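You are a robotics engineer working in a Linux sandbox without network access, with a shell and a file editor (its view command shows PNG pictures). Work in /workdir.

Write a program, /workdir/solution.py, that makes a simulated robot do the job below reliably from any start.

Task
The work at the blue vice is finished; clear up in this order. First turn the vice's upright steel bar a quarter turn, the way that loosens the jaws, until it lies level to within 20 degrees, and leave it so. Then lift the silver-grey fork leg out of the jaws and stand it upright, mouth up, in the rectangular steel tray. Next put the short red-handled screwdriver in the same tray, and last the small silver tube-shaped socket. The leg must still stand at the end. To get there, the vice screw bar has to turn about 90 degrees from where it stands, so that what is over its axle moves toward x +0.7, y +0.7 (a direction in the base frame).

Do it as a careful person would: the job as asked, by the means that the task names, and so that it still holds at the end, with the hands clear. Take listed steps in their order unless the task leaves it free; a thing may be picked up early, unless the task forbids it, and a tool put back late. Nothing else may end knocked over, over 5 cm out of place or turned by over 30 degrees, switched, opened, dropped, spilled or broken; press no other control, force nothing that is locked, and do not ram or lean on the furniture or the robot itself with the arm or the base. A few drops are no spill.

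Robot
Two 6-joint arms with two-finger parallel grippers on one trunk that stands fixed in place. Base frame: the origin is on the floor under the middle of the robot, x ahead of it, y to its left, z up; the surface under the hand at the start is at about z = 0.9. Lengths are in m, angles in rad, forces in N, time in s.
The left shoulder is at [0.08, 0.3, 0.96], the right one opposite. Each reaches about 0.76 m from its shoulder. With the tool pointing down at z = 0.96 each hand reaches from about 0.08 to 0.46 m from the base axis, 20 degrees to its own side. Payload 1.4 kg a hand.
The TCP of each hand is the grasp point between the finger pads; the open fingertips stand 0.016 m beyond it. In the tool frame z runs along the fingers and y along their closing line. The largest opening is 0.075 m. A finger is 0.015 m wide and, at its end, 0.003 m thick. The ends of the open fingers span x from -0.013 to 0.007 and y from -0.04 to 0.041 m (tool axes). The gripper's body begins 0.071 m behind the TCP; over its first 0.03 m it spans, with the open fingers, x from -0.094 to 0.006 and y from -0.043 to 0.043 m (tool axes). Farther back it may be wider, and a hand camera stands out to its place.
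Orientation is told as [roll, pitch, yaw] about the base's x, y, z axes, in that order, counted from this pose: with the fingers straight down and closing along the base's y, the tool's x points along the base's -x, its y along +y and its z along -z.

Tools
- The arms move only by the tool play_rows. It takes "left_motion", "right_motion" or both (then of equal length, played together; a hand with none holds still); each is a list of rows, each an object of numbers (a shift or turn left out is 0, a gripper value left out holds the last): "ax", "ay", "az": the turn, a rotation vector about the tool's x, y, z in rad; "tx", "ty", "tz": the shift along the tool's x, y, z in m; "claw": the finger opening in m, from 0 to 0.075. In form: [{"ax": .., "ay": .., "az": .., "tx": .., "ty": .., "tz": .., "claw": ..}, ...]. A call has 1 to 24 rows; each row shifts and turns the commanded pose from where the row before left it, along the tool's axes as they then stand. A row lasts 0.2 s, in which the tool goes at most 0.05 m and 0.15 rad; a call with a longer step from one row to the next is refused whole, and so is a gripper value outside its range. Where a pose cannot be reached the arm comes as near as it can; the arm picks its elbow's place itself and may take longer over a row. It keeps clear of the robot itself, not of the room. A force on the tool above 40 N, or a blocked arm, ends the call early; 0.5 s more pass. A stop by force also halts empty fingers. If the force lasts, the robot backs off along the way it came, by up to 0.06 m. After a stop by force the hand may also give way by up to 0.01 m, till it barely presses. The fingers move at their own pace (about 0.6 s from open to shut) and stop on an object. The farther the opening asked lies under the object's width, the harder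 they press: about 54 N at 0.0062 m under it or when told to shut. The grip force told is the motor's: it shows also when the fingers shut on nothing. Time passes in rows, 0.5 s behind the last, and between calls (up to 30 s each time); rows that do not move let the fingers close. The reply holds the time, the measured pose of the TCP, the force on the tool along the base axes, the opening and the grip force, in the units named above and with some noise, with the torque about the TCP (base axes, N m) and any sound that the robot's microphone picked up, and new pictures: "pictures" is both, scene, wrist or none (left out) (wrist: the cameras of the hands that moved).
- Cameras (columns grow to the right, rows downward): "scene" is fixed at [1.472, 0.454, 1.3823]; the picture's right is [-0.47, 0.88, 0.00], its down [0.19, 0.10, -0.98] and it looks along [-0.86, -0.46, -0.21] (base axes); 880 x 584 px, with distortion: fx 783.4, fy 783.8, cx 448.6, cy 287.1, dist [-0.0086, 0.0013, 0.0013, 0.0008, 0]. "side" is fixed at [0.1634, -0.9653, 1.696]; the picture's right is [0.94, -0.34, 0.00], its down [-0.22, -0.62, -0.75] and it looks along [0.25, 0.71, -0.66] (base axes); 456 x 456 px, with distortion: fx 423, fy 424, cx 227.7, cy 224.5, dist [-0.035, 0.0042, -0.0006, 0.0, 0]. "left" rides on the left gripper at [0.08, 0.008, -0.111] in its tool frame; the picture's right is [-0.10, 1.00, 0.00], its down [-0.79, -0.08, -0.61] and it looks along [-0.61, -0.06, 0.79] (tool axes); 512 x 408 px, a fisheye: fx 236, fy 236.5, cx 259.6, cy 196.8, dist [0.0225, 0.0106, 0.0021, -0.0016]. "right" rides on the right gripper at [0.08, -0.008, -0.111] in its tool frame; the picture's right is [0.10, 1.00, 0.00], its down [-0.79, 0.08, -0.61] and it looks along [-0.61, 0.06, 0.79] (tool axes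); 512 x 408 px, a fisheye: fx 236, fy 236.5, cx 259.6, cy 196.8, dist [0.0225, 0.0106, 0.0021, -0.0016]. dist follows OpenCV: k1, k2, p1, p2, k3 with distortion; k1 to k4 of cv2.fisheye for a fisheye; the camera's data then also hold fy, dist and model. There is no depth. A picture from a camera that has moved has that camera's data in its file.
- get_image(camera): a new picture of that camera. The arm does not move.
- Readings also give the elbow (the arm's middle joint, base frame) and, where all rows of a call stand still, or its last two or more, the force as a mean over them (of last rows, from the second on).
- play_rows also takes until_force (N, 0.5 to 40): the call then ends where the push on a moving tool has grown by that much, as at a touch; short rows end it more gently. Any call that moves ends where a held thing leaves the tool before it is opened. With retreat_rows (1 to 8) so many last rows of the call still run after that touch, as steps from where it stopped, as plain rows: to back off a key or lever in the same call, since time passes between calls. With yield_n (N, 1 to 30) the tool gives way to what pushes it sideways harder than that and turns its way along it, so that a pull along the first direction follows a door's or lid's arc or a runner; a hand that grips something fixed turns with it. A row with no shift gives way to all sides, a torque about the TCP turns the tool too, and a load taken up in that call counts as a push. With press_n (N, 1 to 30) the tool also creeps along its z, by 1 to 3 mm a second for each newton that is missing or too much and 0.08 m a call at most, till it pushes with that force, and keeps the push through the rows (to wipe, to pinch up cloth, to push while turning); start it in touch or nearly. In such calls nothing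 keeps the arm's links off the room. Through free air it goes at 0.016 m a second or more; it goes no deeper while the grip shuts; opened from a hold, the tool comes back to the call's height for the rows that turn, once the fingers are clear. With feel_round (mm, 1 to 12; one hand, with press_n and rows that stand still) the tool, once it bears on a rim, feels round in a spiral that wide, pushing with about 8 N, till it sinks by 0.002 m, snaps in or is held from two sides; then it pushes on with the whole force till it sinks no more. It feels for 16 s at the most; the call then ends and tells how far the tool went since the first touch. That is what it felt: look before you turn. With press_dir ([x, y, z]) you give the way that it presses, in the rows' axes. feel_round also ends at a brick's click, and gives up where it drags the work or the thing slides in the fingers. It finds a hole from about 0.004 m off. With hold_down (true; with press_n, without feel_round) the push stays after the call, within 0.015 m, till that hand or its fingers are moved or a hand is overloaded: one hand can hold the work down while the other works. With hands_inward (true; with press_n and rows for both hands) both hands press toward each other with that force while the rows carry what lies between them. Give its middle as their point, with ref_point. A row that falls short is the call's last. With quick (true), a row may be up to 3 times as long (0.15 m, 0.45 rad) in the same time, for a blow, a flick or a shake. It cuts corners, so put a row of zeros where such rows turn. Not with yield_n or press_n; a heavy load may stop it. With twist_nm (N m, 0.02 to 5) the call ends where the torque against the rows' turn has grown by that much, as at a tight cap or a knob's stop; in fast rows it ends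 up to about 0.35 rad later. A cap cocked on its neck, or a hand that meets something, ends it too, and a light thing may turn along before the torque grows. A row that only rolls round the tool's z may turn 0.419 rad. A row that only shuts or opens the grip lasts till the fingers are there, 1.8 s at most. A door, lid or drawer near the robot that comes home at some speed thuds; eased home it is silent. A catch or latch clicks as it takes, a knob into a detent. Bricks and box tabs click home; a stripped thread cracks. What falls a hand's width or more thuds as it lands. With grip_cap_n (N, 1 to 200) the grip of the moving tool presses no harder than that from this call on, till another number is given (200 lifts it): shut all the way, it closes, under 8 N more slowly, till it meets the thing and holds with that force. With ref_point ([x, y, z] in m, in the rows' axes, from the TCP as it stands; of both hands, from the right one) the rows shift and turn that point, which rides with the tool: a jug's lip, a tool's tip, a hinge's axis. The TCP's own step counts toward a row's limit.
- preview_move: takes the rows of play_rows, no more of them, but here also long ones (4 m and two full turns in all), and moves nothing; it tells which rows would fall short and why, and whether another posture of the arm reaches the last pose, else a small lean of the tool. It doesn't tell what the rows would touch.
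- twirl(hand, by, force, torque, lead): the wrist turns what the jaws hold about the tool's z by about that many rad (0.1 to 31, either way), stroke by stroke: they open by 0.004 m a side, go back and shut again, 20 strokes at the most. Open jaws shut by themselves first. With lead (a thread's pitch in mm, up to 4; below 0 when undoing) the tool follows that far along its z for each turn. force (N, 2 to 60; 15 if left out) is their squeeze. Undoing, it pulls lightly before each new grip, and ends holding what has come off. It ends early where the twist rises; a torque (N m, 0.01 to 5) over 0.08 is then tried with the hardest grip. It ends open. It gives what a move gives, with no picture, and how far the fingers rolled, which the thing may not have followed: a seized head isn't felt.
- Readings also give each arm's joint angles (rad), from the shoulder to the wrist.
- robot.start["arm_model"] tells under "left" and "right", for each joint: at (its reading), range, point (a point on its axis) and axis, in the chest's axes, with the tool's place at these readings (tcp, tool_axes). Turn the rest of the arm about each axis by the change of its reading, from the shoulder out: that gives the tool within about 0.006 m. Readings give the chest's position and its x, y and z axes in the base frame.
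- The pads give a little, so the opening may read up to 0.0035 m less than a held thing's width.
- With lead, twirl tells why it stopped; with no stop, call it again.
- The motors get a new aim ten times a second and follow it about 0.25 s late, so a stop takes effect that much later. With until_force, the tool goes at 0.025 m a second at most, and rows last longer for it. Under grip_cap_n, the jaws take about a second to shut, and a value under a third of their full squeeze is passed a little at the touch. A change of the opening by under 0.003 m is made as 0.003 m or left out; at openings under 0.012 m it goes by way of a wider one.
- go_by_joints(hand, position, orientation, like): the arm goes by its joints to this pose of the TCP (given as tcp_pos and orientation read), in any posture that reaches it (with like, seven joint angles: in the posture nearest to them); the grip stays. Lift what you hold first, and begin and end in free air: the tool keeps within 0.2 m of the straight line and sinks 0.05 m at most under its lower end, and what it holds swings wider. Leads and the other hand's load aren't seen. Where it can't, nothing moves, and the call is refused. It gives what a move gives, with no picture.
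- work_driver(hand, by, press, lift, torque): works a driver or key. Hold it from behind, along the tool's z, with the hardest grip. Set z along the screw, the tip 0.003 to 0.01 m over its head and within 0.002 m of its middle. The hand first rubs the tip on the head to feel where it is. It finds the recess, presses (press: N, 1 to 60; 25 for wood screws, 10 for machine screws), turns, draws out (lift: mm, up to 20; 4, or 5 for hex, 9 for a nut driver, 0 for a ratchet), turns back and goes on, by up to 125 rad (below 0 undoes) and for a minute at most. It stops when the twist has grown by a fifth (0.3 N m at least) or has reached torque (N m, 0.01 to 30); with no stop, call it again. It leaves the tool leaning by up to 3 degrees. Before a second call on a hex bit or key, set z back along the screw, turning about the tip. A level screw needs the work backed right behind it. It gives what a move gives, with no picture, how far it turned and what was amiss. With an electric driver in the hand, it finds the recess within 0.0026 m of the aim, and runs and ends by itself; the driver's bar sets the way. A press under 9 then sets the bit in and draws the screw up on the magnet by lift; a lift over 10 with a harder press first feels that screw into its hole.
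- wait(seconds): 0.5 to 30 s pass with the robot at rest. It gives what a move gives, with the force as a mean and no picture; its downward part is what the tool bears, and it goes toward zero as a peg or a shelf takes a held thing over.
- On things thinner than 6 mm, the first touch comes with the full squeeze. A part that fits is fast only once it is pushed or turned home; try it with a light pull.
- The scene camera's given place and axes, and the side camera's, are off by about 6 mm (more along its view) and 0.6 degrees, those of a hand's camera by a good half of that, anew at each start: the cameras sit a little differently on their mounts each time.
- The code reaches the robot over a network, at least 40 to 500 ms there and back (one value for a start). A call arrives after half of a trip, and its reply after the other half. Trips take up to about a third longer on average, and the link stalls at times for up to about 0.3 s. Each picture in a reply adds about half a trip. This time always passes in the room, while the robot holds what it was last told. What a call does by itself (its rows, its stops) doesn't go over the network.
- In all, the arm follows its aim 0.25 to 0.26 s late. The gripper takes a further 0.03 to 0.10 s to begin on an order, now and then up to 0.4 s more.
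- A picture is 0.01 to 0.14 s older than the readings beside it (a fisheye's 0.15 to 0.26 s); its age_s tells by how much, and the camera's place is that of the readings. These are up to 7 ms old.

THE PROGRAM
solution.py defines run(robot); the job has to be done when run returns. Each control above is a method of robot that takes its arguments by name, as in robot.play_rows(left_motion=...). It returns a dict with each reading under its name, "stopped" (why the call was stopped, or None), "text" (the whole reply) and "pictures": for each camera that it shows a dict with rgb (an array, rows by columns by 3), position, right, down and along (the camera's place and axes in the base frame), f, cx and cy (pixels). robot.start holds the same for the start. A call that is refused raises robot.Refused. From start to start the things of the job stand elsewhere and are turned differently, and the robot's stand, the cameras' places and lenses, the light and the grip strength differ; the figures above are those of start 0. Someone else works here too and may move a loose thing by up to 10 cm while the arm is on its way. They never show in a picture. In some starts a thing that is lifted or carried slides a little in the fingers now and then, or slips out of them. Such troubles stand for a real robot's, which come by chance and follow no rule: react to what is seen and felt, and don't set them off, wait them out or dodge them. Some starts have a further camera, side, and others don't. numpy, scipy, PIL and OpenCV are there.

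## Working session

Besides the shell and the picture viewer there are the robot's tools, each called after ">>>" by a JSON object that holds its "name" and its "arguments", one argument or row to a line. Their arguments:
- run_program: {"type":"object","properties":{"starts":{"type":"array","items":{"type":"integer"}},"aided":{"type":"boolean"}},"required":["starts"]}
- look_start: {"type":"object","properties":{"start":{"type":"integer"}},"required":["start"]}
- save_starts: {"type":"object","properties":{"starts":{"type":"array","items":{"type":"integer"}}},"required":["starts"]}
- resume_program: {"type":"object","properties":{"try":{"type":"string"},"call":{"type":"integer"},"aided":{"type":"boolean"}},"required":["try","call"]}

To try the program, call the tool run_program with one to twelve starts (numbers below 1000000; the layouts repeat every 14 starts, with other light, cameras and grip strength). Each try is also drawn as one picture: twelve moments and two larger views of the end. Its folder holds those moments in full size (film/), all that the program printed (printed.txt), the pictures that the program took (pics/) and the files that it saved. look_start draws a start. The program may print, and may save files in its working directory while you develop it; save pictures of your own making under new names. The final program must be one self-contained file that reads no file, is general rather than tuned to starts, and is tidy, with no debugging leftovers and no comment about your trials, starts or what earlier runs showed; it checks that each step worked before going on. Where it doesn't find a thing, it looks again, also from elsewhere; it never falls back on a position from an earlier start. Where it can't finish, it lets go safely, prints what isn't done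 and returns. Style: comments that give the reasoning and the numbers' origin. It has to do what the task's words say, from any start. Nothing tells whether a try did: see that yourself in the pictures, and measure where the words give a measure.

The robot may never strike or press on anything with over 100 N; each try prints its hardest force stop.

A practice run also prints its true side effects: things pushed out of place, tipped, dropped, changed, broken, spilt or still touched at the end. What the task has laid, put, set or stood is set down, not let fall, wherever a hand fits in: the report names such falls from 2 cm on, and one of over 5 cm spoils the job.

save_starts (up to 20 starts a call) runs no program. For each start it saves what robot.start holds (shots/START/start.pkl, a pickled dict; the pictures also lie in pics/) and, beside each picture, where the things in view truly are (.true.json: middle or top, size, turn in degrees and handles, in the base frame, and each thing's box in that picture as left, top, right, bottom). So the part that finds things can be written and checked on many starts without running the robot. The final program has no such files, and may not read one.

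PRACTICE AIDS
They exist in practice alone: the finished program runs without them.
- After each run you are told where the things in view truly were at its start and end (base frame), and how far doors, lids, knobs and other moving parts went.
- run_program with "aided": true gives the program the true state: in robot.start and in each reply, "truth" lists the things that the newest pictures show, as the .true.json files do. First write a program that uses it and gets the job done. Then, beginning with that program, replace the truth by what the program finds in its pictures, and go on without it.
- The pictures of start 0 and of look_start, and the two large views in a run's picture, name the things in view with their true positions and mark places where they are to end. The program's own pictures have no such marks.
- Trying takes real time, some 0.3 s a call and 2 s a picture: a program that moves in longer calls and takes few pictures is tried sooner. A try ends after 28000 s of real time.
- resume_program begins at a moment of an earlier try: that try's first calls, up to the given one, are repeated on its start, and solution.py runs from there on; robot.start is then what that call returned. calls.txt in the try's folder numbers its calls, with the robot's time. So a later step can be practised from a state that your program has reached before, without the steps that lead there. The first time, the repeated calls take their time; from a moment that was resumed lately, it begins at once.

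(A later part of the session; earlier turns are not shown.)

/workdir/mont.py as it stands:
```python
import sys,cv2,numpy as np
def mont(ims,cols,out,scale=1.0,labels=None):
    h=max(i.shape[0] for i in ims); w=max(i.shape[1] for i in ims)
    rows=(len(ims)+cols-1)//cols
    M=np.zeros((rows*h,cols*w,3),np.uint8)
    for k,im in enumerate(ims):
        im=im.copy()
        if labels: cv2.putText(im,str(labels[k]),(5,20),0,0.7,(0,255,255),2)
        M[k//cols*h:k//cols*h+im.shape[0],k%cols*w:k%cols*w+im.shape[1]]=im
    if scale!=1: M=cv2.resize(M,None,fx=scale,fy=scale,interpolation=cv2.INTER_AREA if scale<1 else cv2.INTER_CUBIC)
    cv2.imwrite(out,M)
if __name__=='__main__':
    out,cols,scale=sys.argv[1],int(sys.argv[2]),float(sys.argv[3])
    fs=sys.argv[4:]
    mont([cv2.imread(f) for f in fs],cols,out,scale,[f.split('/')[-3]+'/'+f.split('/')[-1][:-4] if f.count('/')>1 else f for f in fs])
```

View /workdir/tmp/a.png

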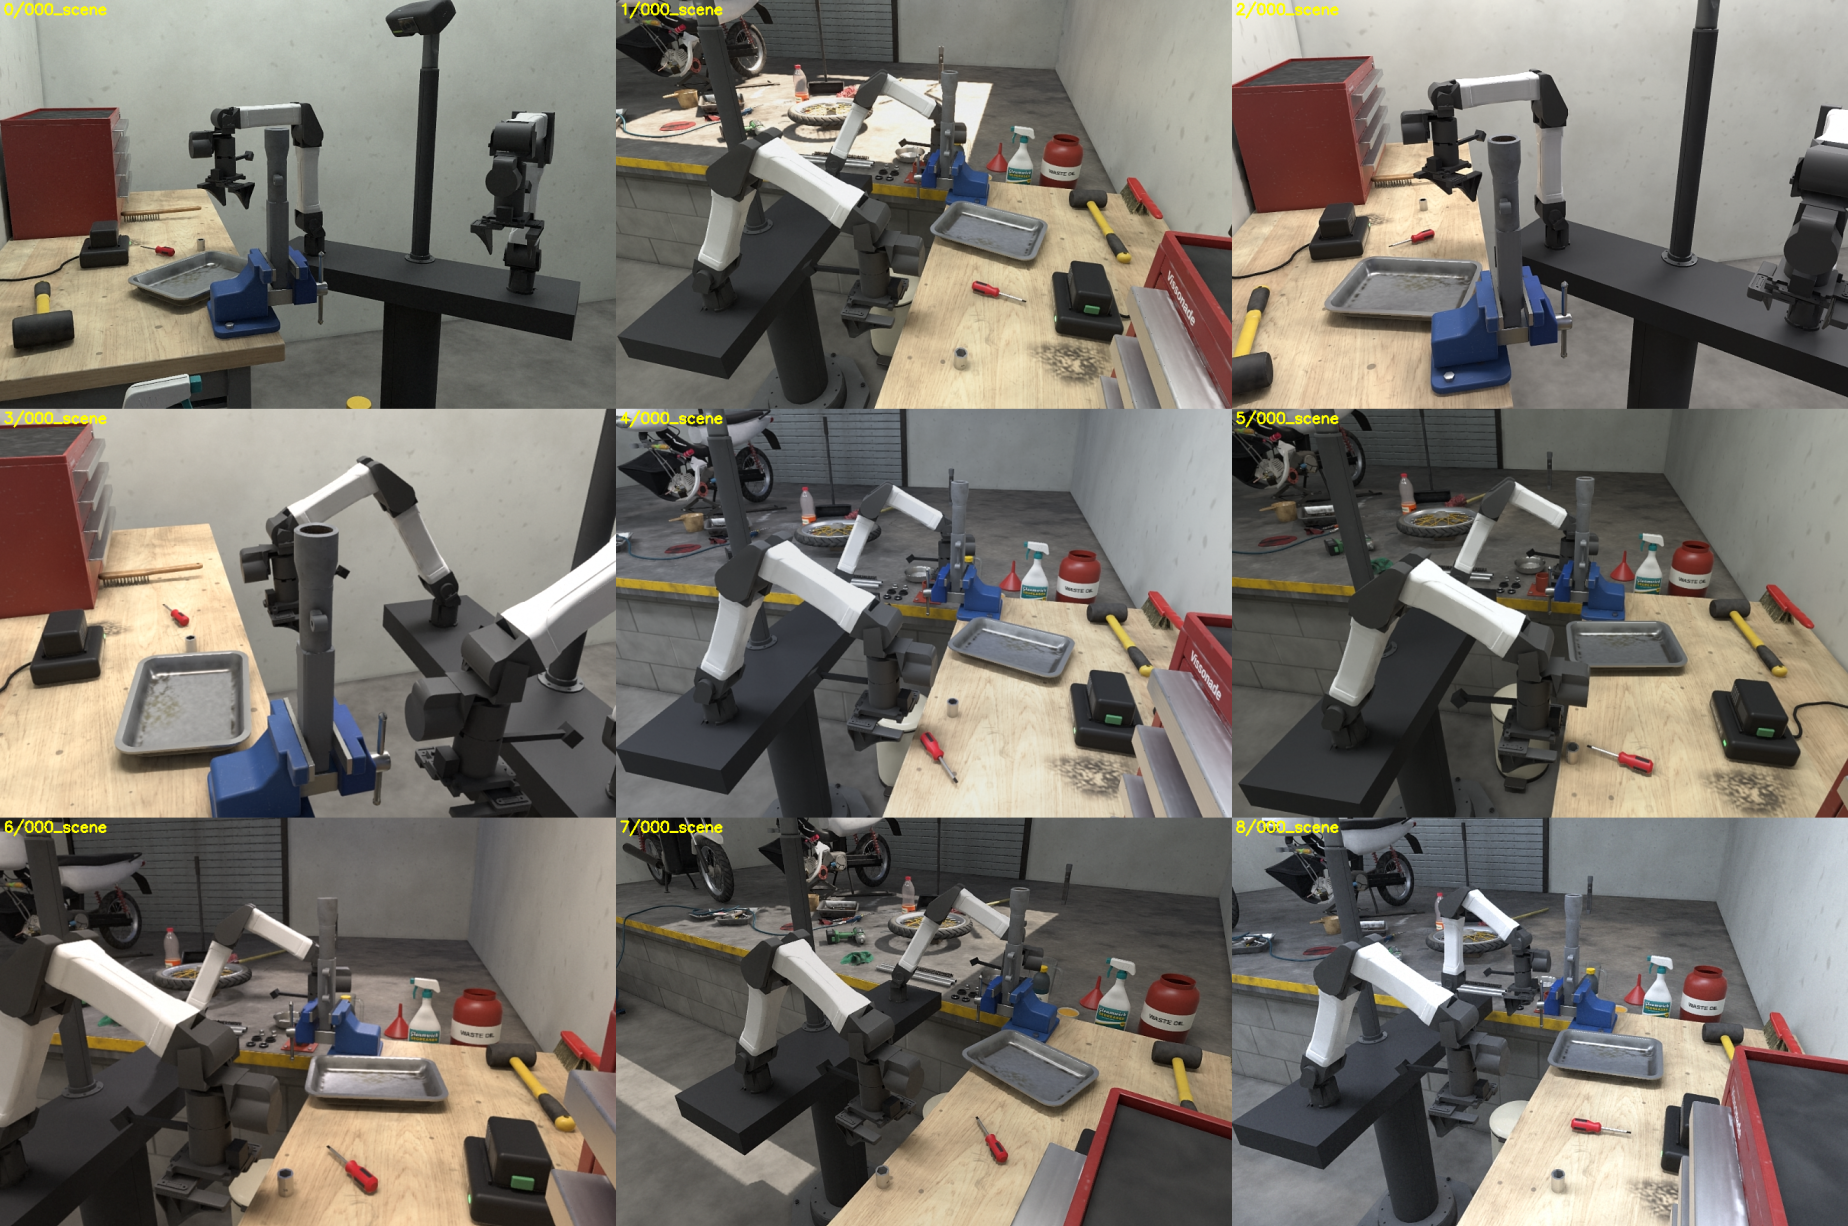

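View /workdir/tmp/b.png

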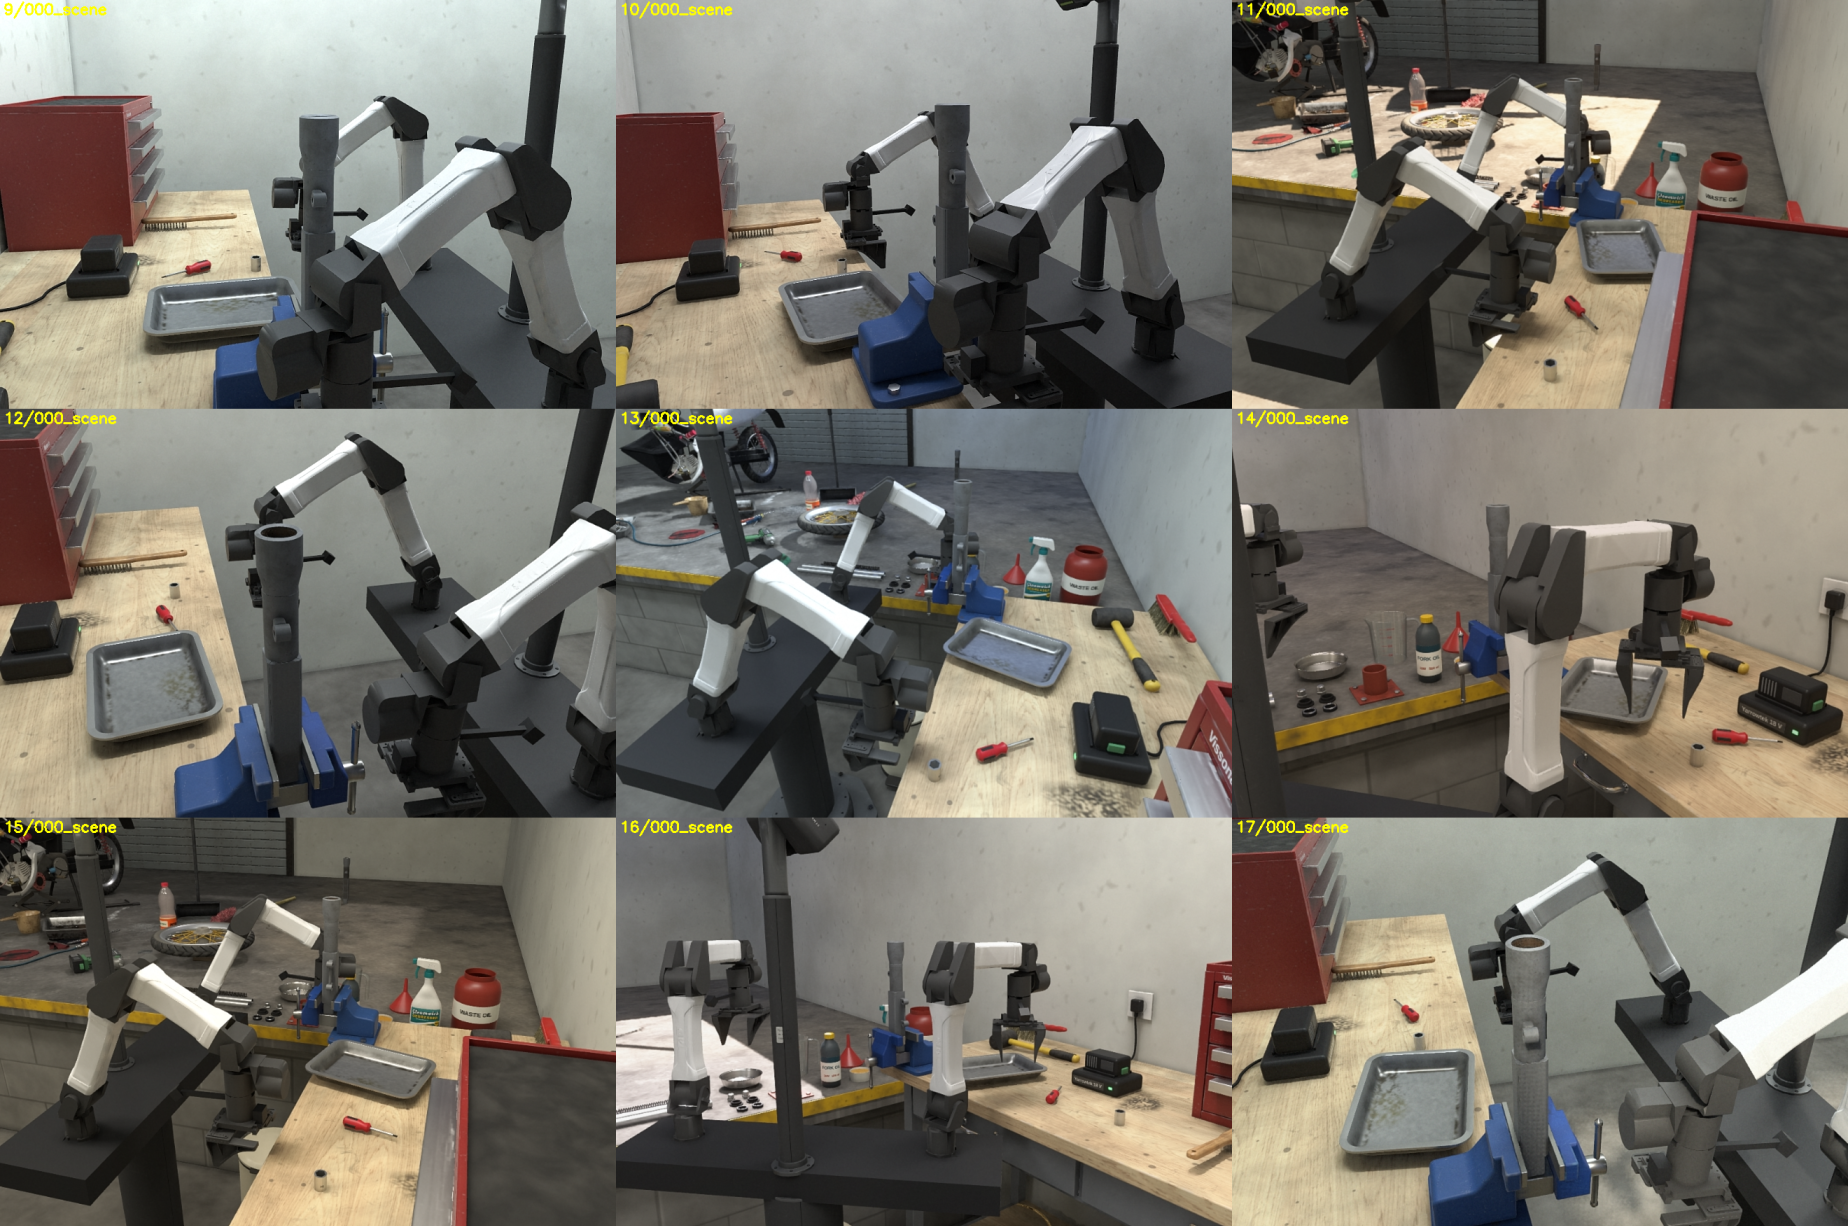

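```bash
cd /workdir; ls shots/*/pics/000_side.png | wc -l; python3 mont.py tmp/a.png 4 1 shots/{1,2,3,4,5,6,9,10}/pics/000_side.png;python3 mont.py tmp/b.png 4 0.9 shots/{1,3,9,12}/pics/000_{left,right}.png; python3 - <<'E'
import pickle
for i in range(20):
    s=pickle.load(open(f'shots/{i}/start.pkl','rb'))
    print(i,[(k,p['rgb'].shape[:2],p['f'],p['model']) for k,p in s['pictures'].items()], s['left_joint angles'], s['chest position'])
E
```

```text
20
0 [('scene', (584, 880), 783.4, 'radial'), ('right', (408, 512), 236.0, 'fisheye'), ('left', (408, 512), 236.0, 'fisheye'), ('side', (456, 456), 423.0, 'radial')] [0.003, 0.082, 0.0, 1.525, 1.529, 1.564, -0.005] [-0.0001, 0.0001, 0.9599]
1 [('scene', (584, 880), 537.9, 'radial'), ('right', (408, 512), 236.0, 'fisheye'), ('left', (408, 512), 236.0, 'fisheye'), ('side', (456, 456), 376.6, 'radial')] [-0.297, 0.452, 0.0, 1.642, 1.037, 1.566, -0.297] [-0.0, -0.0, 0.9601]
2 [('scene', (584, 880), 698.7, 'radial'), ('right', (408, 512), 236.0, 'fisheye'), ('left', (408, 512), 236.0, 'fisheye'), ('side', (456, 456), 550.2, 'radial')] [0.003, 0.086, 0.0, 1.525, 1.531, 1.564, -0.003] [-0.0001, -0.0001, 0.9602]
3 [('scene', (584, 880), 776.1, 'radial'), ('right', (408, 512), 236.0, 'fisheye'), ('left', (408, 512), 236.0, 'fisheye'), ('side', (456, 456), 381.3, 'radial')] [0.003, 0.126, 0.0, 2.042, 0.983, 1.567, -0.002] [-0.0001, -0.0, 0.96]
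4 [('scene', (584, 880), 565.2, 'radial'), ('right', (408, 512), 236.0, 'fisheye'), ('left', (408, 512), 236.0, 'fisheye'), ('side', (456, 456), 454.2, 'radial')] [-0.288, 0.452, 0.0, 1.642, 1.042, 1.574, -0.297] [0.0001, 0.0, 0.9598]
5 [('scene', (584, 880), 544.6, 'radial'), ('right', (408, 512), 236.0, 'fisheye'), ('left', (408, 512), 236.0, 'fisheye'), ('side', (456, 456), 525.7, 'radial')] [-0.291, 0.452, 0.0, 1.642, 1.044, 1.564, -0.297] [0.0002, 0.0001, 0.9599]
6 [('scene', (584, 880), 623.3, 'radial'), ('right', (408, 512), 236.0, 'fisheye'), ('left', (408, 512), 236.0, 'fisheye'), ('side', (456, 456), 587.6, 'radial')] [-0.288, 0.456, 0.0, 1.644, 1.042, 1.576, -0.298] [0.0, 0.0, 0.96]
7 [('scene', (584, 880), 578.1, 'radial'), ('right', (408, 512), 236.0, 'fisheye'), ('left', (408, 512), 236.0, 'fisheye'), ('side', (456, 456), 523.0, 'radial')] [-0.295, 0.452, 0.0, 1.642, 1.045, 1.564, -0.288] [0.0001, 0.0001, 0.9601]
8 [('scene', (584, 880), 575.2, 'radial'), ('right', (408, 512), 236.0, 'fisheye'), ('left', (408, 512), 236.0, 'fisheye'), ('side', (456, 456), 367.3, 'radial')] [-0.005, 0.138, 0.0, 2.065, 0.941, 1.564, -0.005] [0.0001, -0.0, 0.96]
9 [('scene', (584, 880), 750.1, 'radial'), ('right', (408, 512), 236.0, 'fisheye'), ('left', (408, 512), 236.0, 'fisheye'), ('side', (456, 456), 389.7, 'radial')] [-0.297, 0.452, 0.0, 1.644, 1.037, 1.573, -0.295] [-0.0002, 0.0002, 0.9599]
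10 [('scene', (584, 880), 689.4, 'radial'), ('right', (408, 512), 236.0, 'fisheye'), ('left', (408, 512), 236.0, 'fisheye'), ('side', (456, 456), 407.9, 'radial')] [-0.288, 0.45, 0.0, 1.641, 1.037, 1.574, -0.297] [0.0001, -0.0, 0.9601]
11 [('scene', (584, 880), 783.4, 'radial'), ('right', (408, 512), 236.0, 'fisheye'), ('left', (408, 512), 236.0, 'fisheye'), ('side', (456, 456), 434.4, 'radial')] [-0.286, 0.45, 0.0, 1.621, 1.047, 1.574, -0.297] [0.0, -0.0002, 0.96]
12 [('scene', (584, 880), 780.2, 'radial'), ('right', (408, 512), 236.0, 'fisheye'), ('left', (408, 512), 236.0, 'fisheye'), ('side', (456, 456), 373.8, 'radial')] [-0.003, 0.134, 0.0, 2.061, 0.955, 1.578, -0.005] [0.0, 0.0001, 0.9601]
13 [('scene', (584, 880), 552.9, 'radial'), ('right', (408, 512), 236.0, 'fisheye'), ('left', (408, 512), 236.0, 'fisheye'), ('side', (456, 456), 411.0, 'radial')] [-0.286, 0.452, 0.0, 1.642, 1.042, 1.573, -0.297] [-0.0001, -0.0003, 0.9601]
14 [('scene', (584, 880), 783.4, 'radial'), ('right', (408, 512), 236.0, 'fisheye'), ('left', (408, 512), 236.0, 'fisheye'), ('side', (456, 456), 587.6, 'radial')] [0.005, 0.084, 0.0, 1.525, 1.529, 1.58, -0.005] [-0.0, 0.0, 0.9599]
15 [('scene', (584, 880), 783.4, 'radial'), ('right', (408, 512), 236.0, 'fisheye'), ('left', (408, 512), 236.0, 'fisheye'), ('side', (456, 456), 393.5, 'radial')] [-0.286, 0.454, 0.0, 1.642, 1.038, 1.576, -0.293] [0.0001, -0.0, 0.9599]
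16 [('scene', (584, 880), 783.4, 'radial'), ('right', (408, 512), 236.0, 'fisheye'), ('left', (408, 512), 236.0, 'fisheye'), ('side', (456, 456), 403.1, 'radial')] [0.003, 0.086, 0.0, 1.525, 1.531, 1.564, -0.003] [-0.0001, -0.0001, 0.96]
17 [('scene', (584, 880), 783.4, 'radial'), ('right', (408, 512), 236.0, 'fisheye'), ('left', (408, 512), 236.0, 'fisheye'), ('side', (456, 456), 384.4, 'radial')] [0.005, 0.124, 0.0, 2.042, 0.983, 1.578, -0.003] [0.0001, -0.0001, 0.9601]
18 [('scene', (584, 880), 576.3, 'radial'), ('right', (408, 512), 236.0, 'fisheye'), ('left', (408, 512), 236.0, 'fisheye'), ('side', (456, 456), 587.6, 'radial')] [-0.295, 0.452, 0.0, 1.648, 1.042, 1.564, -0.286] [0.0001, 0.0, 0.9601]
19 [('scene', (584, 880), 589.4, 'radial'), ('right', (408, 512), 236.0, 'fisheye'), ('left', (408, 512), 236.0, 'fisheye'), ('side', (456, 456), 539.5, 'radial')] [-0.297, 0.452, 0.0, 1.642, 1.038, 1.564, -0.297] [-0.0002, -0.0001, 0.9599]
```

View /workdir/tmp/a.png

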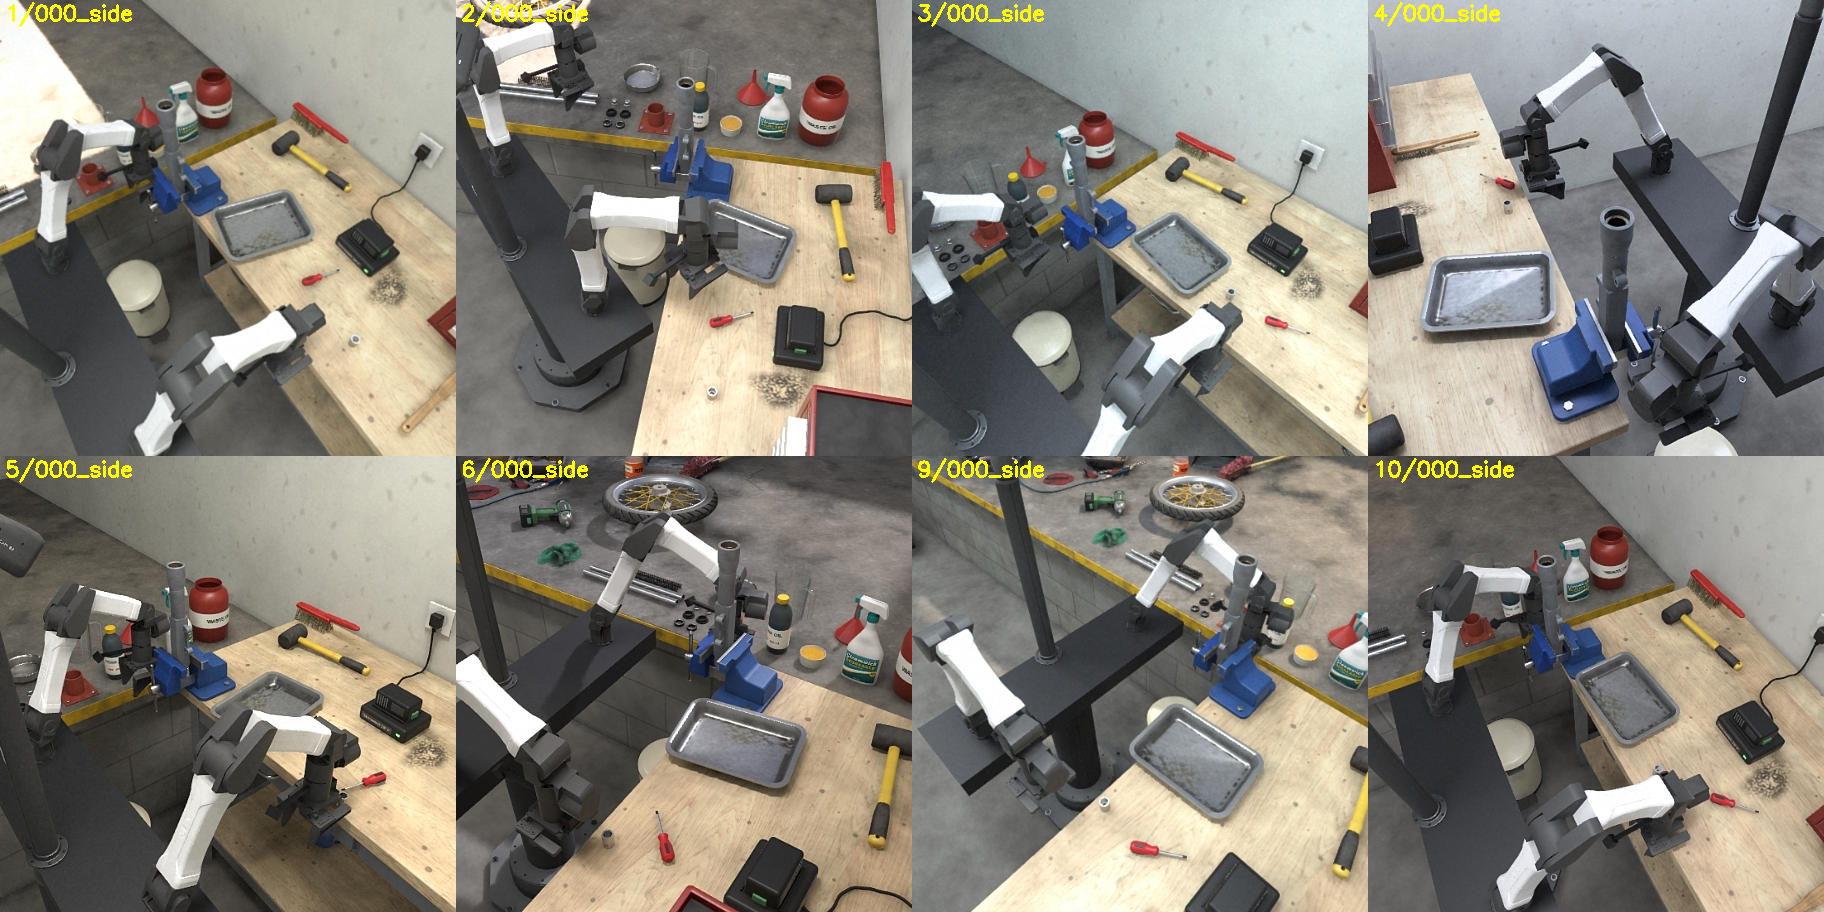

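View /workdir/tmp/b.png

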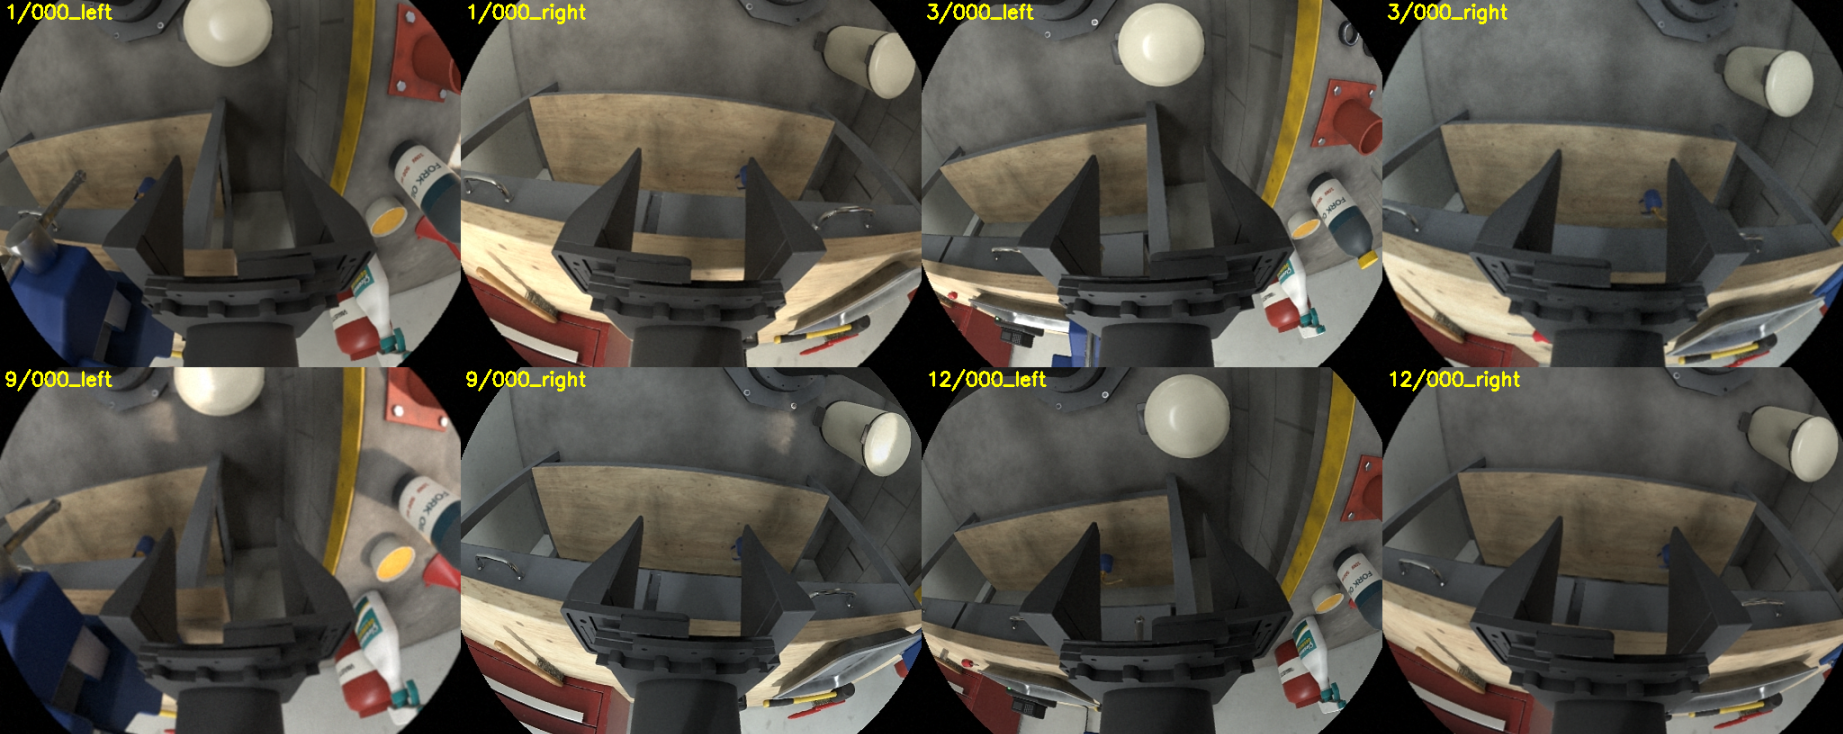

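```bash
cd /workdir; python3 - <<'E'
import cv2,numpy as np
def crop(i,cam,box,s):
    im=cv2.imread(f'shots/{i}/pics/000_{cam}.png')[box[1]:box[3],box[0]:box[2]]
    return cv2.resize(im,None,fx=s,fy=s,interpolation=cv2.INTER_CUBIC)
from mont import mont
mont([crop(2,'scene',(270,180,510,570),2.6),crop(3,'scene',(330,150,570,580),2.4),crop(6,'scene',(380,100,600,350),3)],3,'tmp/a.png')
E
python3 - <<'E'
import pickle,numpy as np
for i in [0,1,3,14]:
    s=pickle.load(open(f'/workdir/shots/{i}/start.pkl','rb'))
    print(s['arm_model']['right'])
E
```

```text
{'at': [-0.63163, 0.02374, 0.0, 1.58424, 1.52856, 1.58022, -0.62605], 'range': [[-2.58309, 3.01942], [-1.53589, 2.05949], [0.0, 0.0], [0.03491, 3.05433], [-1.53589, 1.53589], [0.03491, 3.10669], [-2.05949, 2.05949]], 'point': [[0.06, -0.3, -0.0409], [0.0762, -0.3118, 0.0], [0.0762, -0.3118, 0.0], [0.0812, -0.3155, 0.2639], [0.2806, -0.4614, 0.3148], [0.3128, -0.4849, 0.241], [0.2809, -0.462, 0.2055]], 'axis': [[0.0, 0.0, 1.0], [0.5904, 0.8071, 0.0], [0.0, 0.0, 0.0], [0.5904, 0.8071, 0.0], [0.5904, 0.8071, 0.0], [-0.8071, 0.5904, -0.005], [-0.0015, -0.0105, -0.9999]], 'slides': [False, False, False, False, False, False, False], 'tcp': [0.2367, -0.4631, 0.0745], 'tool_axes': [[-1.0, 0.0055, 0.0014], [0.0054, 0.9999, -0.0105], [-0.0015, -0.0105, -0.9999]]}
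{'at': [-0.00349, 0.46722, 0.0, 1.62909, 1.0451, 1.56416, -0.00367], 'range': [[-2.58309, 3.01942], [-1.53589, 2.05949], [0.0, 0.0], [0.03491, 3.05433], [-1.53589, 1.53589], [0.03491, 3.10669], [-2.05949, 2.05949]], 'point': [[0.06, -0.3, -0.0409], [0.08, -0.3, 0.0], [0.08, -0.3, 0.0], [0.1989, -0.3005, 0.2357], [0.441, -0.3013, 0.1647], [0.4805, -0.3015, 0.0907], [0.441, -0.3011, 0.0554]], 'axis': [[0.0, 0.0, 1.0], [0.0035, 1.0, 0.0], [0.0, 0.0, 0.0], [0.0035, 1.0, 0.0], [0.0035, 1.0, 0.0], [-1.0, 0.0035, -0.0002], [0.0002, 0.0066, -1.0]], 'slides': [False, False, False, False, False, False, False], 'tcp': [0.397, -0.3002, -0.0756], 'tool_axes': [[-1.0, -0.0003, -0.0002], [-0.0003, 1.0, 0.0066], [0.0002, 0.0066, -1.0]]}
{'at': [-0.00541, 0.46722, 0.0, 1.62961, 1.03882, 1.56312, -0.00524], 'range': [[-2.58309, 3.01942], [-1.53589, 2.05949], [0.0, 0.0], [0.03491, 3.05433], [-1.53589, 1.53589], [0.03491, 3.10669], [-2.05949, 2.05949]], 'point': [[0.06, -0.3, -0.0409], [0.08, -0.3001, 0.0], [0.08, -0.3001, 0.0], [0.1989, -0.3007, 0.2357], [0.4409, -0.302, 0.1646], [0.4808, -0.3023, 0.0908], [0.4416, -0.3018, 0.0553]], 'axis': [[0.0, 0.0, 1.0], [0.0054, 1.0, 0.0], [0.0, 0.0, 0.0], [0.0054, 1.0, 0.0], [0.0054, 1.0, 0.0], [-1.0, 0.0054, -0.0059], [0.0059, 0.0076, -1.0]], 'slides': [False, False, False, False, False, False, False], 'tcp': [0.3983, -0.3008, -0.076], 'tool_axes': [[-1.0, 0.0001, -0.0059], [0.0, 1.0, 0.0076], [0.0059, 0.0076, -1.0]]}
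{'at': [-0.63163, 0.02356, 0.0, 1.58424, 1.52908, 1.57987, -0.62605], 'range': [[-2.58309, 3.01942], [-1.53589, 2.05949], [0.0, 0.0], [0.03491, 3.05433], [-1.53589, 1.53589], [0.03491, 3.10669], [-2.05949, 2.05949]], 'point': [[0.06, -0.3, -0.0409], [0.0762, -0.3118, 0.0], [0.0762, -0.3118, 0.0], [0.0812, -0.3155, 0.2639], [0.2806, -0.4613, 0.3148], [0.3127, -0.4849, 0.241], [0.2808, -0.4619, 0.2055]], 'axis': [[0.0, 0.0, 1.0], [0.5904, 0.8071, 0.0], [0.0, 0.0, 0.0], [0.5904, 0.8071, 0.0], [0.5904, 0.8071, 0.0], [-0.8071, 0.5904, -0.0048], [-0.0015, -0.0102, -0.9999]], 'slides': [False, False, False, False, False, False, False], 'tcp': [0.2366, -0.463, 0.0746], 'tool_axes': [[-1.0, 0.0055, 0.0015], [0.0055, 0.9999, -0.0102], [-0.0015, -0.0102, -0.9999]]}
```

View /workdir/tmp/a.png

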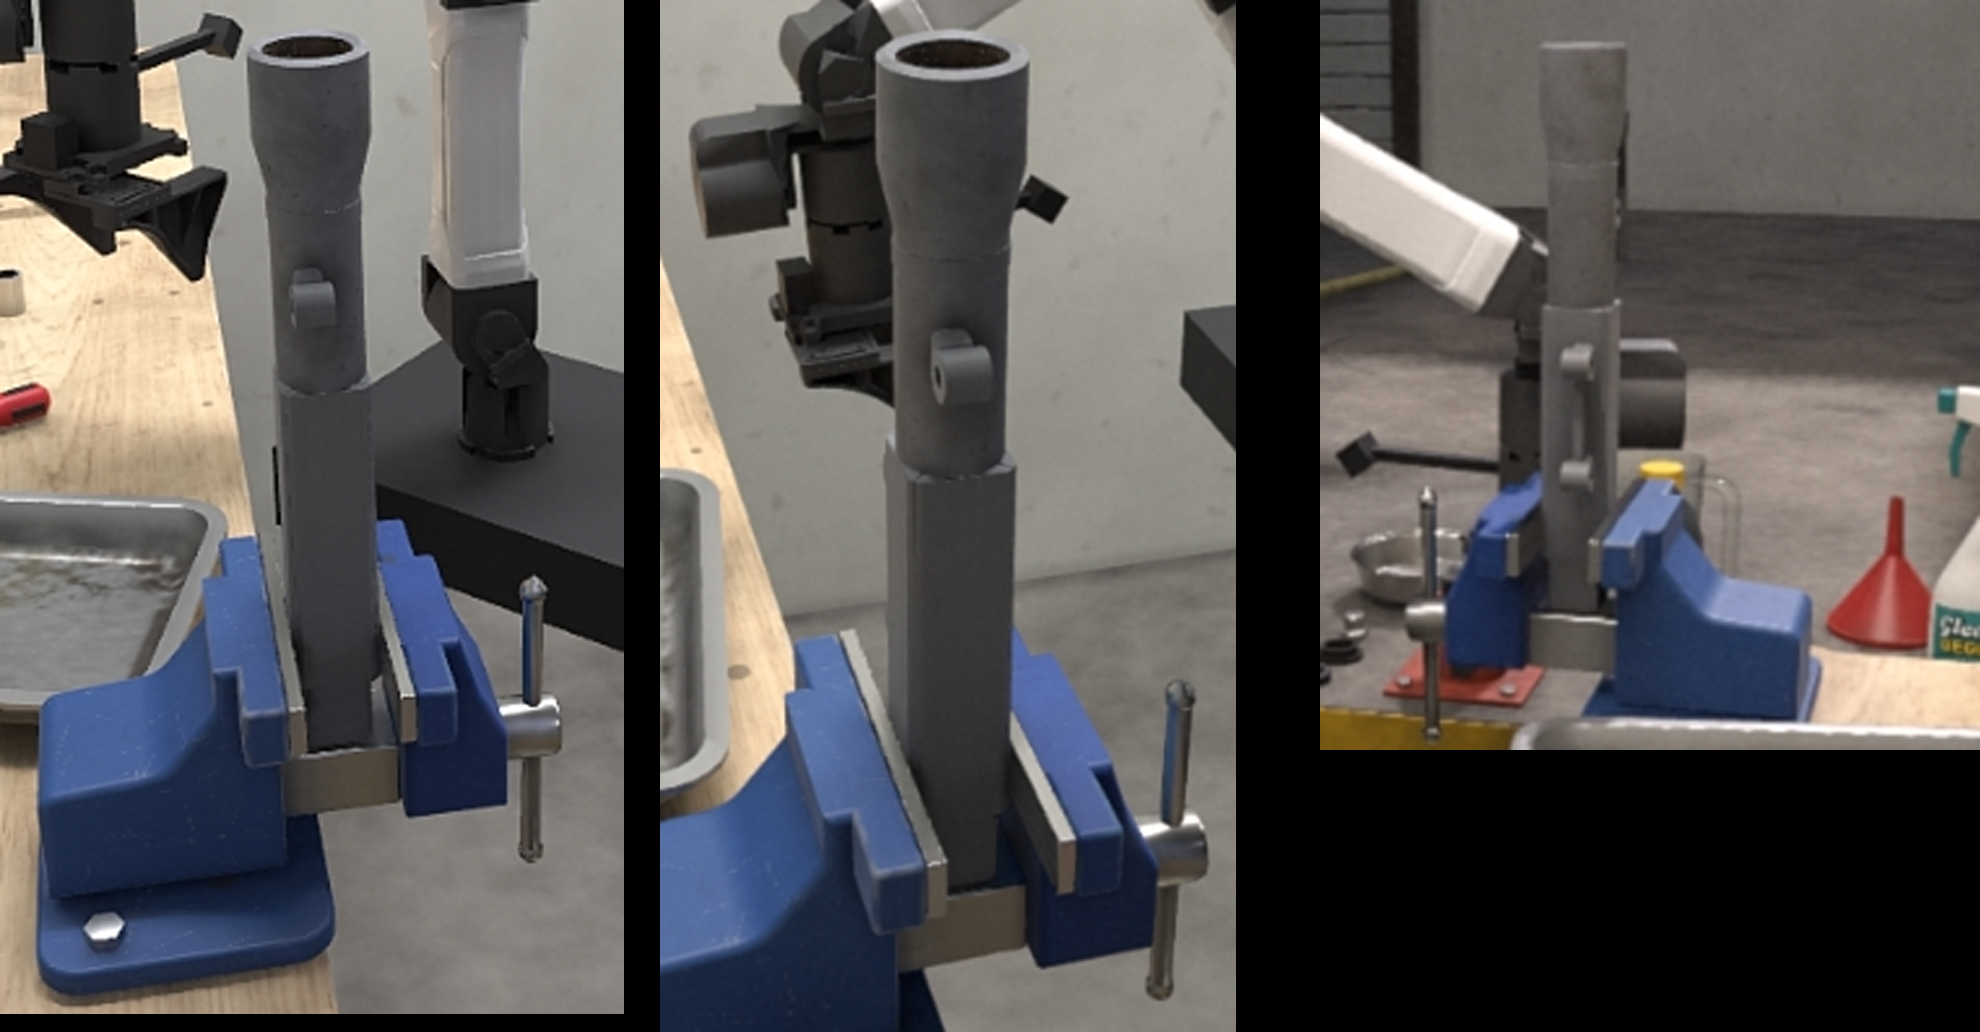

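```bash
cd /workdir; cat > base.py <<'E'
import numpy as np, cv2, pickle, time
from scipy.spatial.transform import Rotation as Rot
np.set_printoptions(precision=4,suppress=True,linewidth=160)
DOWN=np.diag([-1.0,1.0,-1.0])
def rv(v): return cv2.Rodrigues(np.asarray(v,float))[0]
def logR(R): return Rot.from_matrix(R).as_rotvec()
def unit(v):
    v=np.asarray(v,float); return v/np.linalg.norm(v)
def rpy2R(o): return Rot.from_euler('xyz',o).as_matrix()@DOWN
def R2rpy(R): return Rot.from_matrix(R@DOWN).as_euler('xyz')
def toolR(heading,tilt,roll=0.0):
    return rv([0,0,heading])@rv([0,-tilt,0])@DOWN@rv([0,0,roll])
J=[0,1,3,4,5,6]
class Kin:
    def __init__(s,start,side):
        m=start['arm_model'][side]
        s.at=np.array(m['at'])[J]; r=np.array(m['range'])[J]; s.lo,s.hi=r.T
        s.pt=np.array(m['point'])[J]+[0,0,0.96]; s.ax=np.array(m['axis'])[J]
        s.ax/=np.linalg.norm(s.ax,axis=1)[:,None]
        s.tcp=np.array(m['tcp'])+[0,0,0.96]
        s.R=Rot.from_matrix(np.array(m['tool_axes']).T).as_matrix()
    def fk(s,q,full=False):
        R=np.eye(3);t=np.zeros(3);P=[];A=[]
        for i in range(6):
            P.append(R@s.pt[i]+t);A.append(R@s.ax[i])
            r=rv(s.ax[i]*(q[i]-s.at[i])); t=t+R@(s.pt[i]-r@s.pt[i]); R=R@r
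        p=R@s.tcp+t
        if full: return p,R@s.R,np.array(P),np.array(A)
        return p,R@s.R
    def ik(s,p,R,q0=None,margin=0.03):
        q=np.array(s.at if q0 is None else q0,float)
        for it in range(60):
            pp,RR,P,A=s.fk(q,True)
            e=np.r_[p-pp,0.2*logR(R@RR.T)]
            if np.linalg.norm(e)<1e-4: break
            Jm=np.r_[np.cross(A,pp-P).T,0.2*A.T]
            d=np.linalg.solve(Jm.T@Jm+1e-4*np.eye(6),Jm.T@e)
            d*=min(1,0.4/np.abs(d).max())
            q=np.clip(q+d,s.lo+margin,s.hi-margin)
        return q,np.linalg.norm(e)
class Cam:
    def __init__(s,d):
        s.p=np.array(d['position'],float)
        s.R=Rot.from_matrix(np.array([d['right'],d['down'],d['along']],float).T).as_matrix()
        s.f=np.array([d['f'],d.get('fy',d['f'])]); s.c=np.array([d['cx'],d['cy']])
        s.k=np.array(d.get('dist',[0]*5),float); s.fish=d.get('model')=='fisheye'; s.rgb=d.get('rgb')
    def proj_cam(s,X):
        X=np.asarray(X,float);k=s.k
        if s.fish:
            r=np.hypot(X[...,0],X[...,1])+1e-12; th=np.arctan2(r,X[...,2]);t2=th*th
            d=th*(1+t2*(k[0]+t2*(k[1]+t2*(k[2]+t2*k[3]))))
            return X[...,:2]*(d/r)[...,None]*s.f+s.c
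        x=X[...,0]/X[...,2];y=X[...,1]/X[...,2];r2=x*x+y*y
        g=1+r2*(k[0]+r2*(k[1]+r2*k[4]))
        return np.stack([x*g+2*k[2]*x*y+k[3]*(r2+2*x*x),y*g+k[2]*(r2+2*y*y)+2*k[3]*x*y],-1)*s.f+s.c
    def proj(s,X): return s.proj_cam((np.asarray(X,float)-s.p)@s.R)
    def ray(s,uv):
        m=(np.asarray(uv,float)-s.c)/s.f;k=s.k
        if s.fish:
            d=np.linalg.norm(m,axis=-1)+1e-12;th=d.copy()
            for _ in range(8):
                t2=th*th; th=d/(1+t2*(k[0]+t2*(k[1]+t2*(k[2]+t2*k[3]))))
            v=np.concatenate([m*(np.sin(th)/d)[...,None],np.cos(th)[...,None]],-1)
        else:
            x=m.copy()
            for _ in range(6):
                v=np.concatenate([x,np.ones(x.shape[:-1]+(1,))],-1)
                x=x+m-(s.proj_cam(v)-s.c)/s.f
            v=np.concatenate([x,np.ones(x.shape[:-1]+(1,))],-1); v/=np.linalg.norm(v,axis=-1,keepdims=True)
        return v@s.R.T
    def hit(s,uv,z):
        d=s.ray(uv); return s.p+d*((z-s.p[2])/d[...,2])[...,None]
E
python3 - <<'E'
from base import *
s=pickle.load(open('shots/0/start.pkl','rb'));s1=pickle.load(open('shots/1/start.pkl','rb'))
for side in('left','right'):
    k=Kin(s,side)
    q=np.array(s1[side+'_joint angles'])[J]
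    p,R=k.fk(q);print(p,s1[side+'_tcp_pos'],R2rpy(R),s1[side+'_orientation'])
    p,R,P,A=k.fk([0,0,np.pi/2,0,np.pi/2,0],True);print(p,R,P,A)
k=Kin(s,'right')
for z in (0.917,1.0,1.1,1.15,1.2):
  print('z',z)
  for t in (0,15,30,40,45,50,60,75,90):
    ok=[r for r in np.arange(0.15,0.85,0.01) if k.ik(np.array([0.06+r,-0.3,z]),toolR(0,np.radians(t)),[0,0.5,1.5,0.5,1.57,0])[1]<1e-3]
    print('  ',t,(round(min(ok),2),round(max(ok),2)) if ok else None,end=';')
  print()
E
```

```text
[0.3797 0.4104 0.8863] [0.3795, 0.4106, 0.8863] [-0.0015 -0.0116  0.    ] [-0.002, -0.012, 0.002]
[0.5653 0.2999 1.24  ] [[ 0.0001  0.0001  1.    ]
 [-0.0001  1.     -0.0001]
 [-1.     -0.0001  0.0001]] [[0.06   0.3    0.9191]
 [0.08   0.3    0.96  ]
 [0.08   0.3    1.224 ]
 [0.325  0.3    1.284 ]
 [0.399  0.3    1.3235]
 [0.4343 0.3    1.284 ]] [[ 0.      0.     -1.    ]
 [ 0.0001  1.      0.    ]
 [ 0.0001  1.      0.    ]
 [ 0.0001  1.      0.    ]
 [-0.0001  0.      1.    ]
 [-1.      0.0001 -0.0001]]
[ 0.3974 -0.2999  0.8843] [0.3969, -0.3, 0.8844] [ 0.0069 -0.0006  0.0002] [0.007, 0.0, 0.0]
[ 0.5654 -0.2999  1.2401] [[-0.     -0.0001  1.    ]
 [-0.0001  1.      0.0001]
 [-1.     -0.0001 -0.    ]] [[ 0.06   -0.3     0.9191]
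 [ 0.08   -0.3     0.96  ]
 [ 0.08   -0.3     1.224 ]
 [ 0.325  -0.3     1.284 ]
 [ 0.399  -0.3     1.3235]
 [ 0.4343 -0.3     1.2841]] [[ 0.      0.      1.    ]
 [-0.0001  1.      0.    ]
 [-0.0001  1.     -0.    ]
 [-0.0001  1.      0.    ]
 [-0.0001 -0.     -1.    ]
 [ 1.      0.0001 -0.0001]]
z 0.917
   0 (np.float64(0.15), np.float64(0.43));   15 (np.float64(0.15), np.float64(0.51));   30 (np.float64(0.15), np.float64(0.58));   40 (np.float64(0.15), np.float64(0.63));   45 (np.float64(0.15), np.float64(0.65));   50 (np.float64(0.15), np.float64(0.67));   60 (np.float64(0.18), np.float64(0.71));   75 (np.float64(0.31), np.float64(0.75));   90 (np.float64(0.45), np.float64(0.77));
z 1.0
   0 (np.float64(0.15), np.float64(0.34));   15 (np.float64(0.15), np.float64(0.46));   30 (np.float64(0.15), np.float64(0.54));   40 (np.float64(0.15), np.float64(0.59));   45 (np.float64(0.15), np.float64(0.61));   50 (np.float64(0.15), np.float64(0.64));   60 (np.float64(0.15), np.float64(0.68));   75 (np.float64(0.2), np.float64(0.73));   90 (np.float64(0.3), np.float64(0.77));
z 1.1
   0 None;   15 None;   30 (np.float64(0.15), np.float64(0.45));   40 (np.float64(0.15), np.float64(0.52));   45 (np.float64(0.15), np.float64(0.54));   50 (np.float64(0.15), np.float64(0.57));   60 (np.float64(0.15), np.float64(0.62));   75 (np.float64(0.15), np.float64(0.69));   90 (np.float64(0.19), np.float64(0.74));
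z 1.15
   0 None;   15 None;   30 (np.float64(0.24), np.float64(0.35));   40 (np.float64(0.15), np.float64(0.46));   45 (np.float64(0.15), np.float64(0.49));   50 (np.float64(0.15), np.float64(0.52));   60 (np.float64(0.15), np.float64(0.58));   75 (np.float64(0.15), np.float64(0.66));   90 (np.float64(0.15), np.float64(0.72));
z 1.2
   0 None;   15 None;   30 None;   40 (np.float64(0.25), np.float64(0.35));   45 (np.float64(0.19), np.float64(0.42));   50 (np.float64(0.15), np.float64(0.46));   60 (np.float64(0.15), np.float64(0.53));   75 (np.float64(0.15), np.float64(0.62));   90 (np.float64(0.15), np.float64(0.69));
```

```bash
cd /workdir; cat > exp1.py <<'E'
LOG=[]
def rows_between(p0,R0,p1,R1,step=0.04,turn=0.12):
    n=int(max(1,np.ceil(np.linalg.norm(p1-p0)/step),np.ceil(np.linalg.norm(logR(R0.T@R1))/turn)))
    w=logR(R0.T@R1)/n; d=(p1-p0)/n; rows=[];R=R0
    for i in range(n):
        t=R.T@d
        rows.append(dict(tx=t[0],ty=t[1],tz=t[2],ax=w[0],ay=w[1],az=w[2])); R=R@rv(w)
    return [{k:float(v) for k,v in r.items()} for r in rows]
def run(robot):
    st=robot.start; LOG.append(('start',st))
    cmd={s:(np.array(st[s+'_tcp_pos']),rpy2R(st[s+'_orientation'])) for s in('left','right')}
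    def show(s,r,tag):
        p=np.array(r[s+'_tcp_pos']);R=rpy2R(r[s+'_orientation'])
        print(tag,s,'t',r['time'],'p',p,'err',(p-cmd[s][0])*1000,np.degrees(logR(R@cmd[s][1].T)).round(1),'F',r[s+'_force'],r['stopped'])
        LOG.append((tag,s,r,cmd[s]))
    def mv(s,p,R,tag='',**k):
        p=np.array(p,float)
        rows=rows_between(*cmd[s],p,R); cmd[s]=(p,R)
        r=robot.play_rows(**{s+'_motion':rows},**k); show(s,r,tag); return r
    d=np.radians
    for s in('left','right'):
        r=mv(s,cmd[s][0]+[-0.03,0,0.13],cmd[s][1],'up')
        print(r['text'])
        for i in range(3): mv(s,*cmd[s],'zero')
        for i in range(4): mv(s,cmd[s][0]+[0.002,0,0],cmd[s][1],'x2')
        for i in range(4): mv(s,cmd[s][0]+[0,0,0.002],cmd[s][1],'z2')
    s='right'
    for p,h,t in [([0.40,-0.3,1.1],0,30),([0.45,-0.3,1.15],0,45),([0.5,-0.3,1.1],0,45),([0.5,-0.3,1.1],0,60),([0.55,-0.3,1.0],0,45),([0.45,-0.1,1.1],30,45),([0.55,-0.05,1.05],30,45),([0.4,0.0,1.1],50,70)]:
        mv(s,p,toolR(d(h),d(t)),'look');
        r=robot.wait(seconds=0.5);show(s,r,'wait')
        r=robot.get_image(camera=s);LOG.append(('img',s,r,cmd[s]))
    print(r['text'],r.keys())
    mv(s,[0.4,-0.3,1.1],toolR(0,d(45)),'back')
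    s='left'
    mv(s,[0.28,0.4,1.05],toolR(d(15),d(0)),'l')
    for p,h,t in [([0.28,0.3,1.1],0,35),([0.3,0.28,1.05],0,45),([0.33,0.27,1.15],0,60),([0.33,0.27,1.15],0,90),([0.39,0.27,1.15],0,90)]:
        mv(s,p,toolR(d(h),d(t)),'look');
        r=robot.wait(seconds=0.5);show(s,r,'wait')
        r=robot.get_image(camera=s);LOG.append(('img',s,r,cmd[s]))
    r=robot.get_image(camera='scene');LOG.append(('img','scene',r,cmd[s]))
    print(robot.preview_move(left_motion=[dict(tz=0.5)])['text'])
    pickle.dump(LOG,open('log.pkl','wb'))
E
cat base.py exp1.py > solution.py
```

```text
(no output)
```

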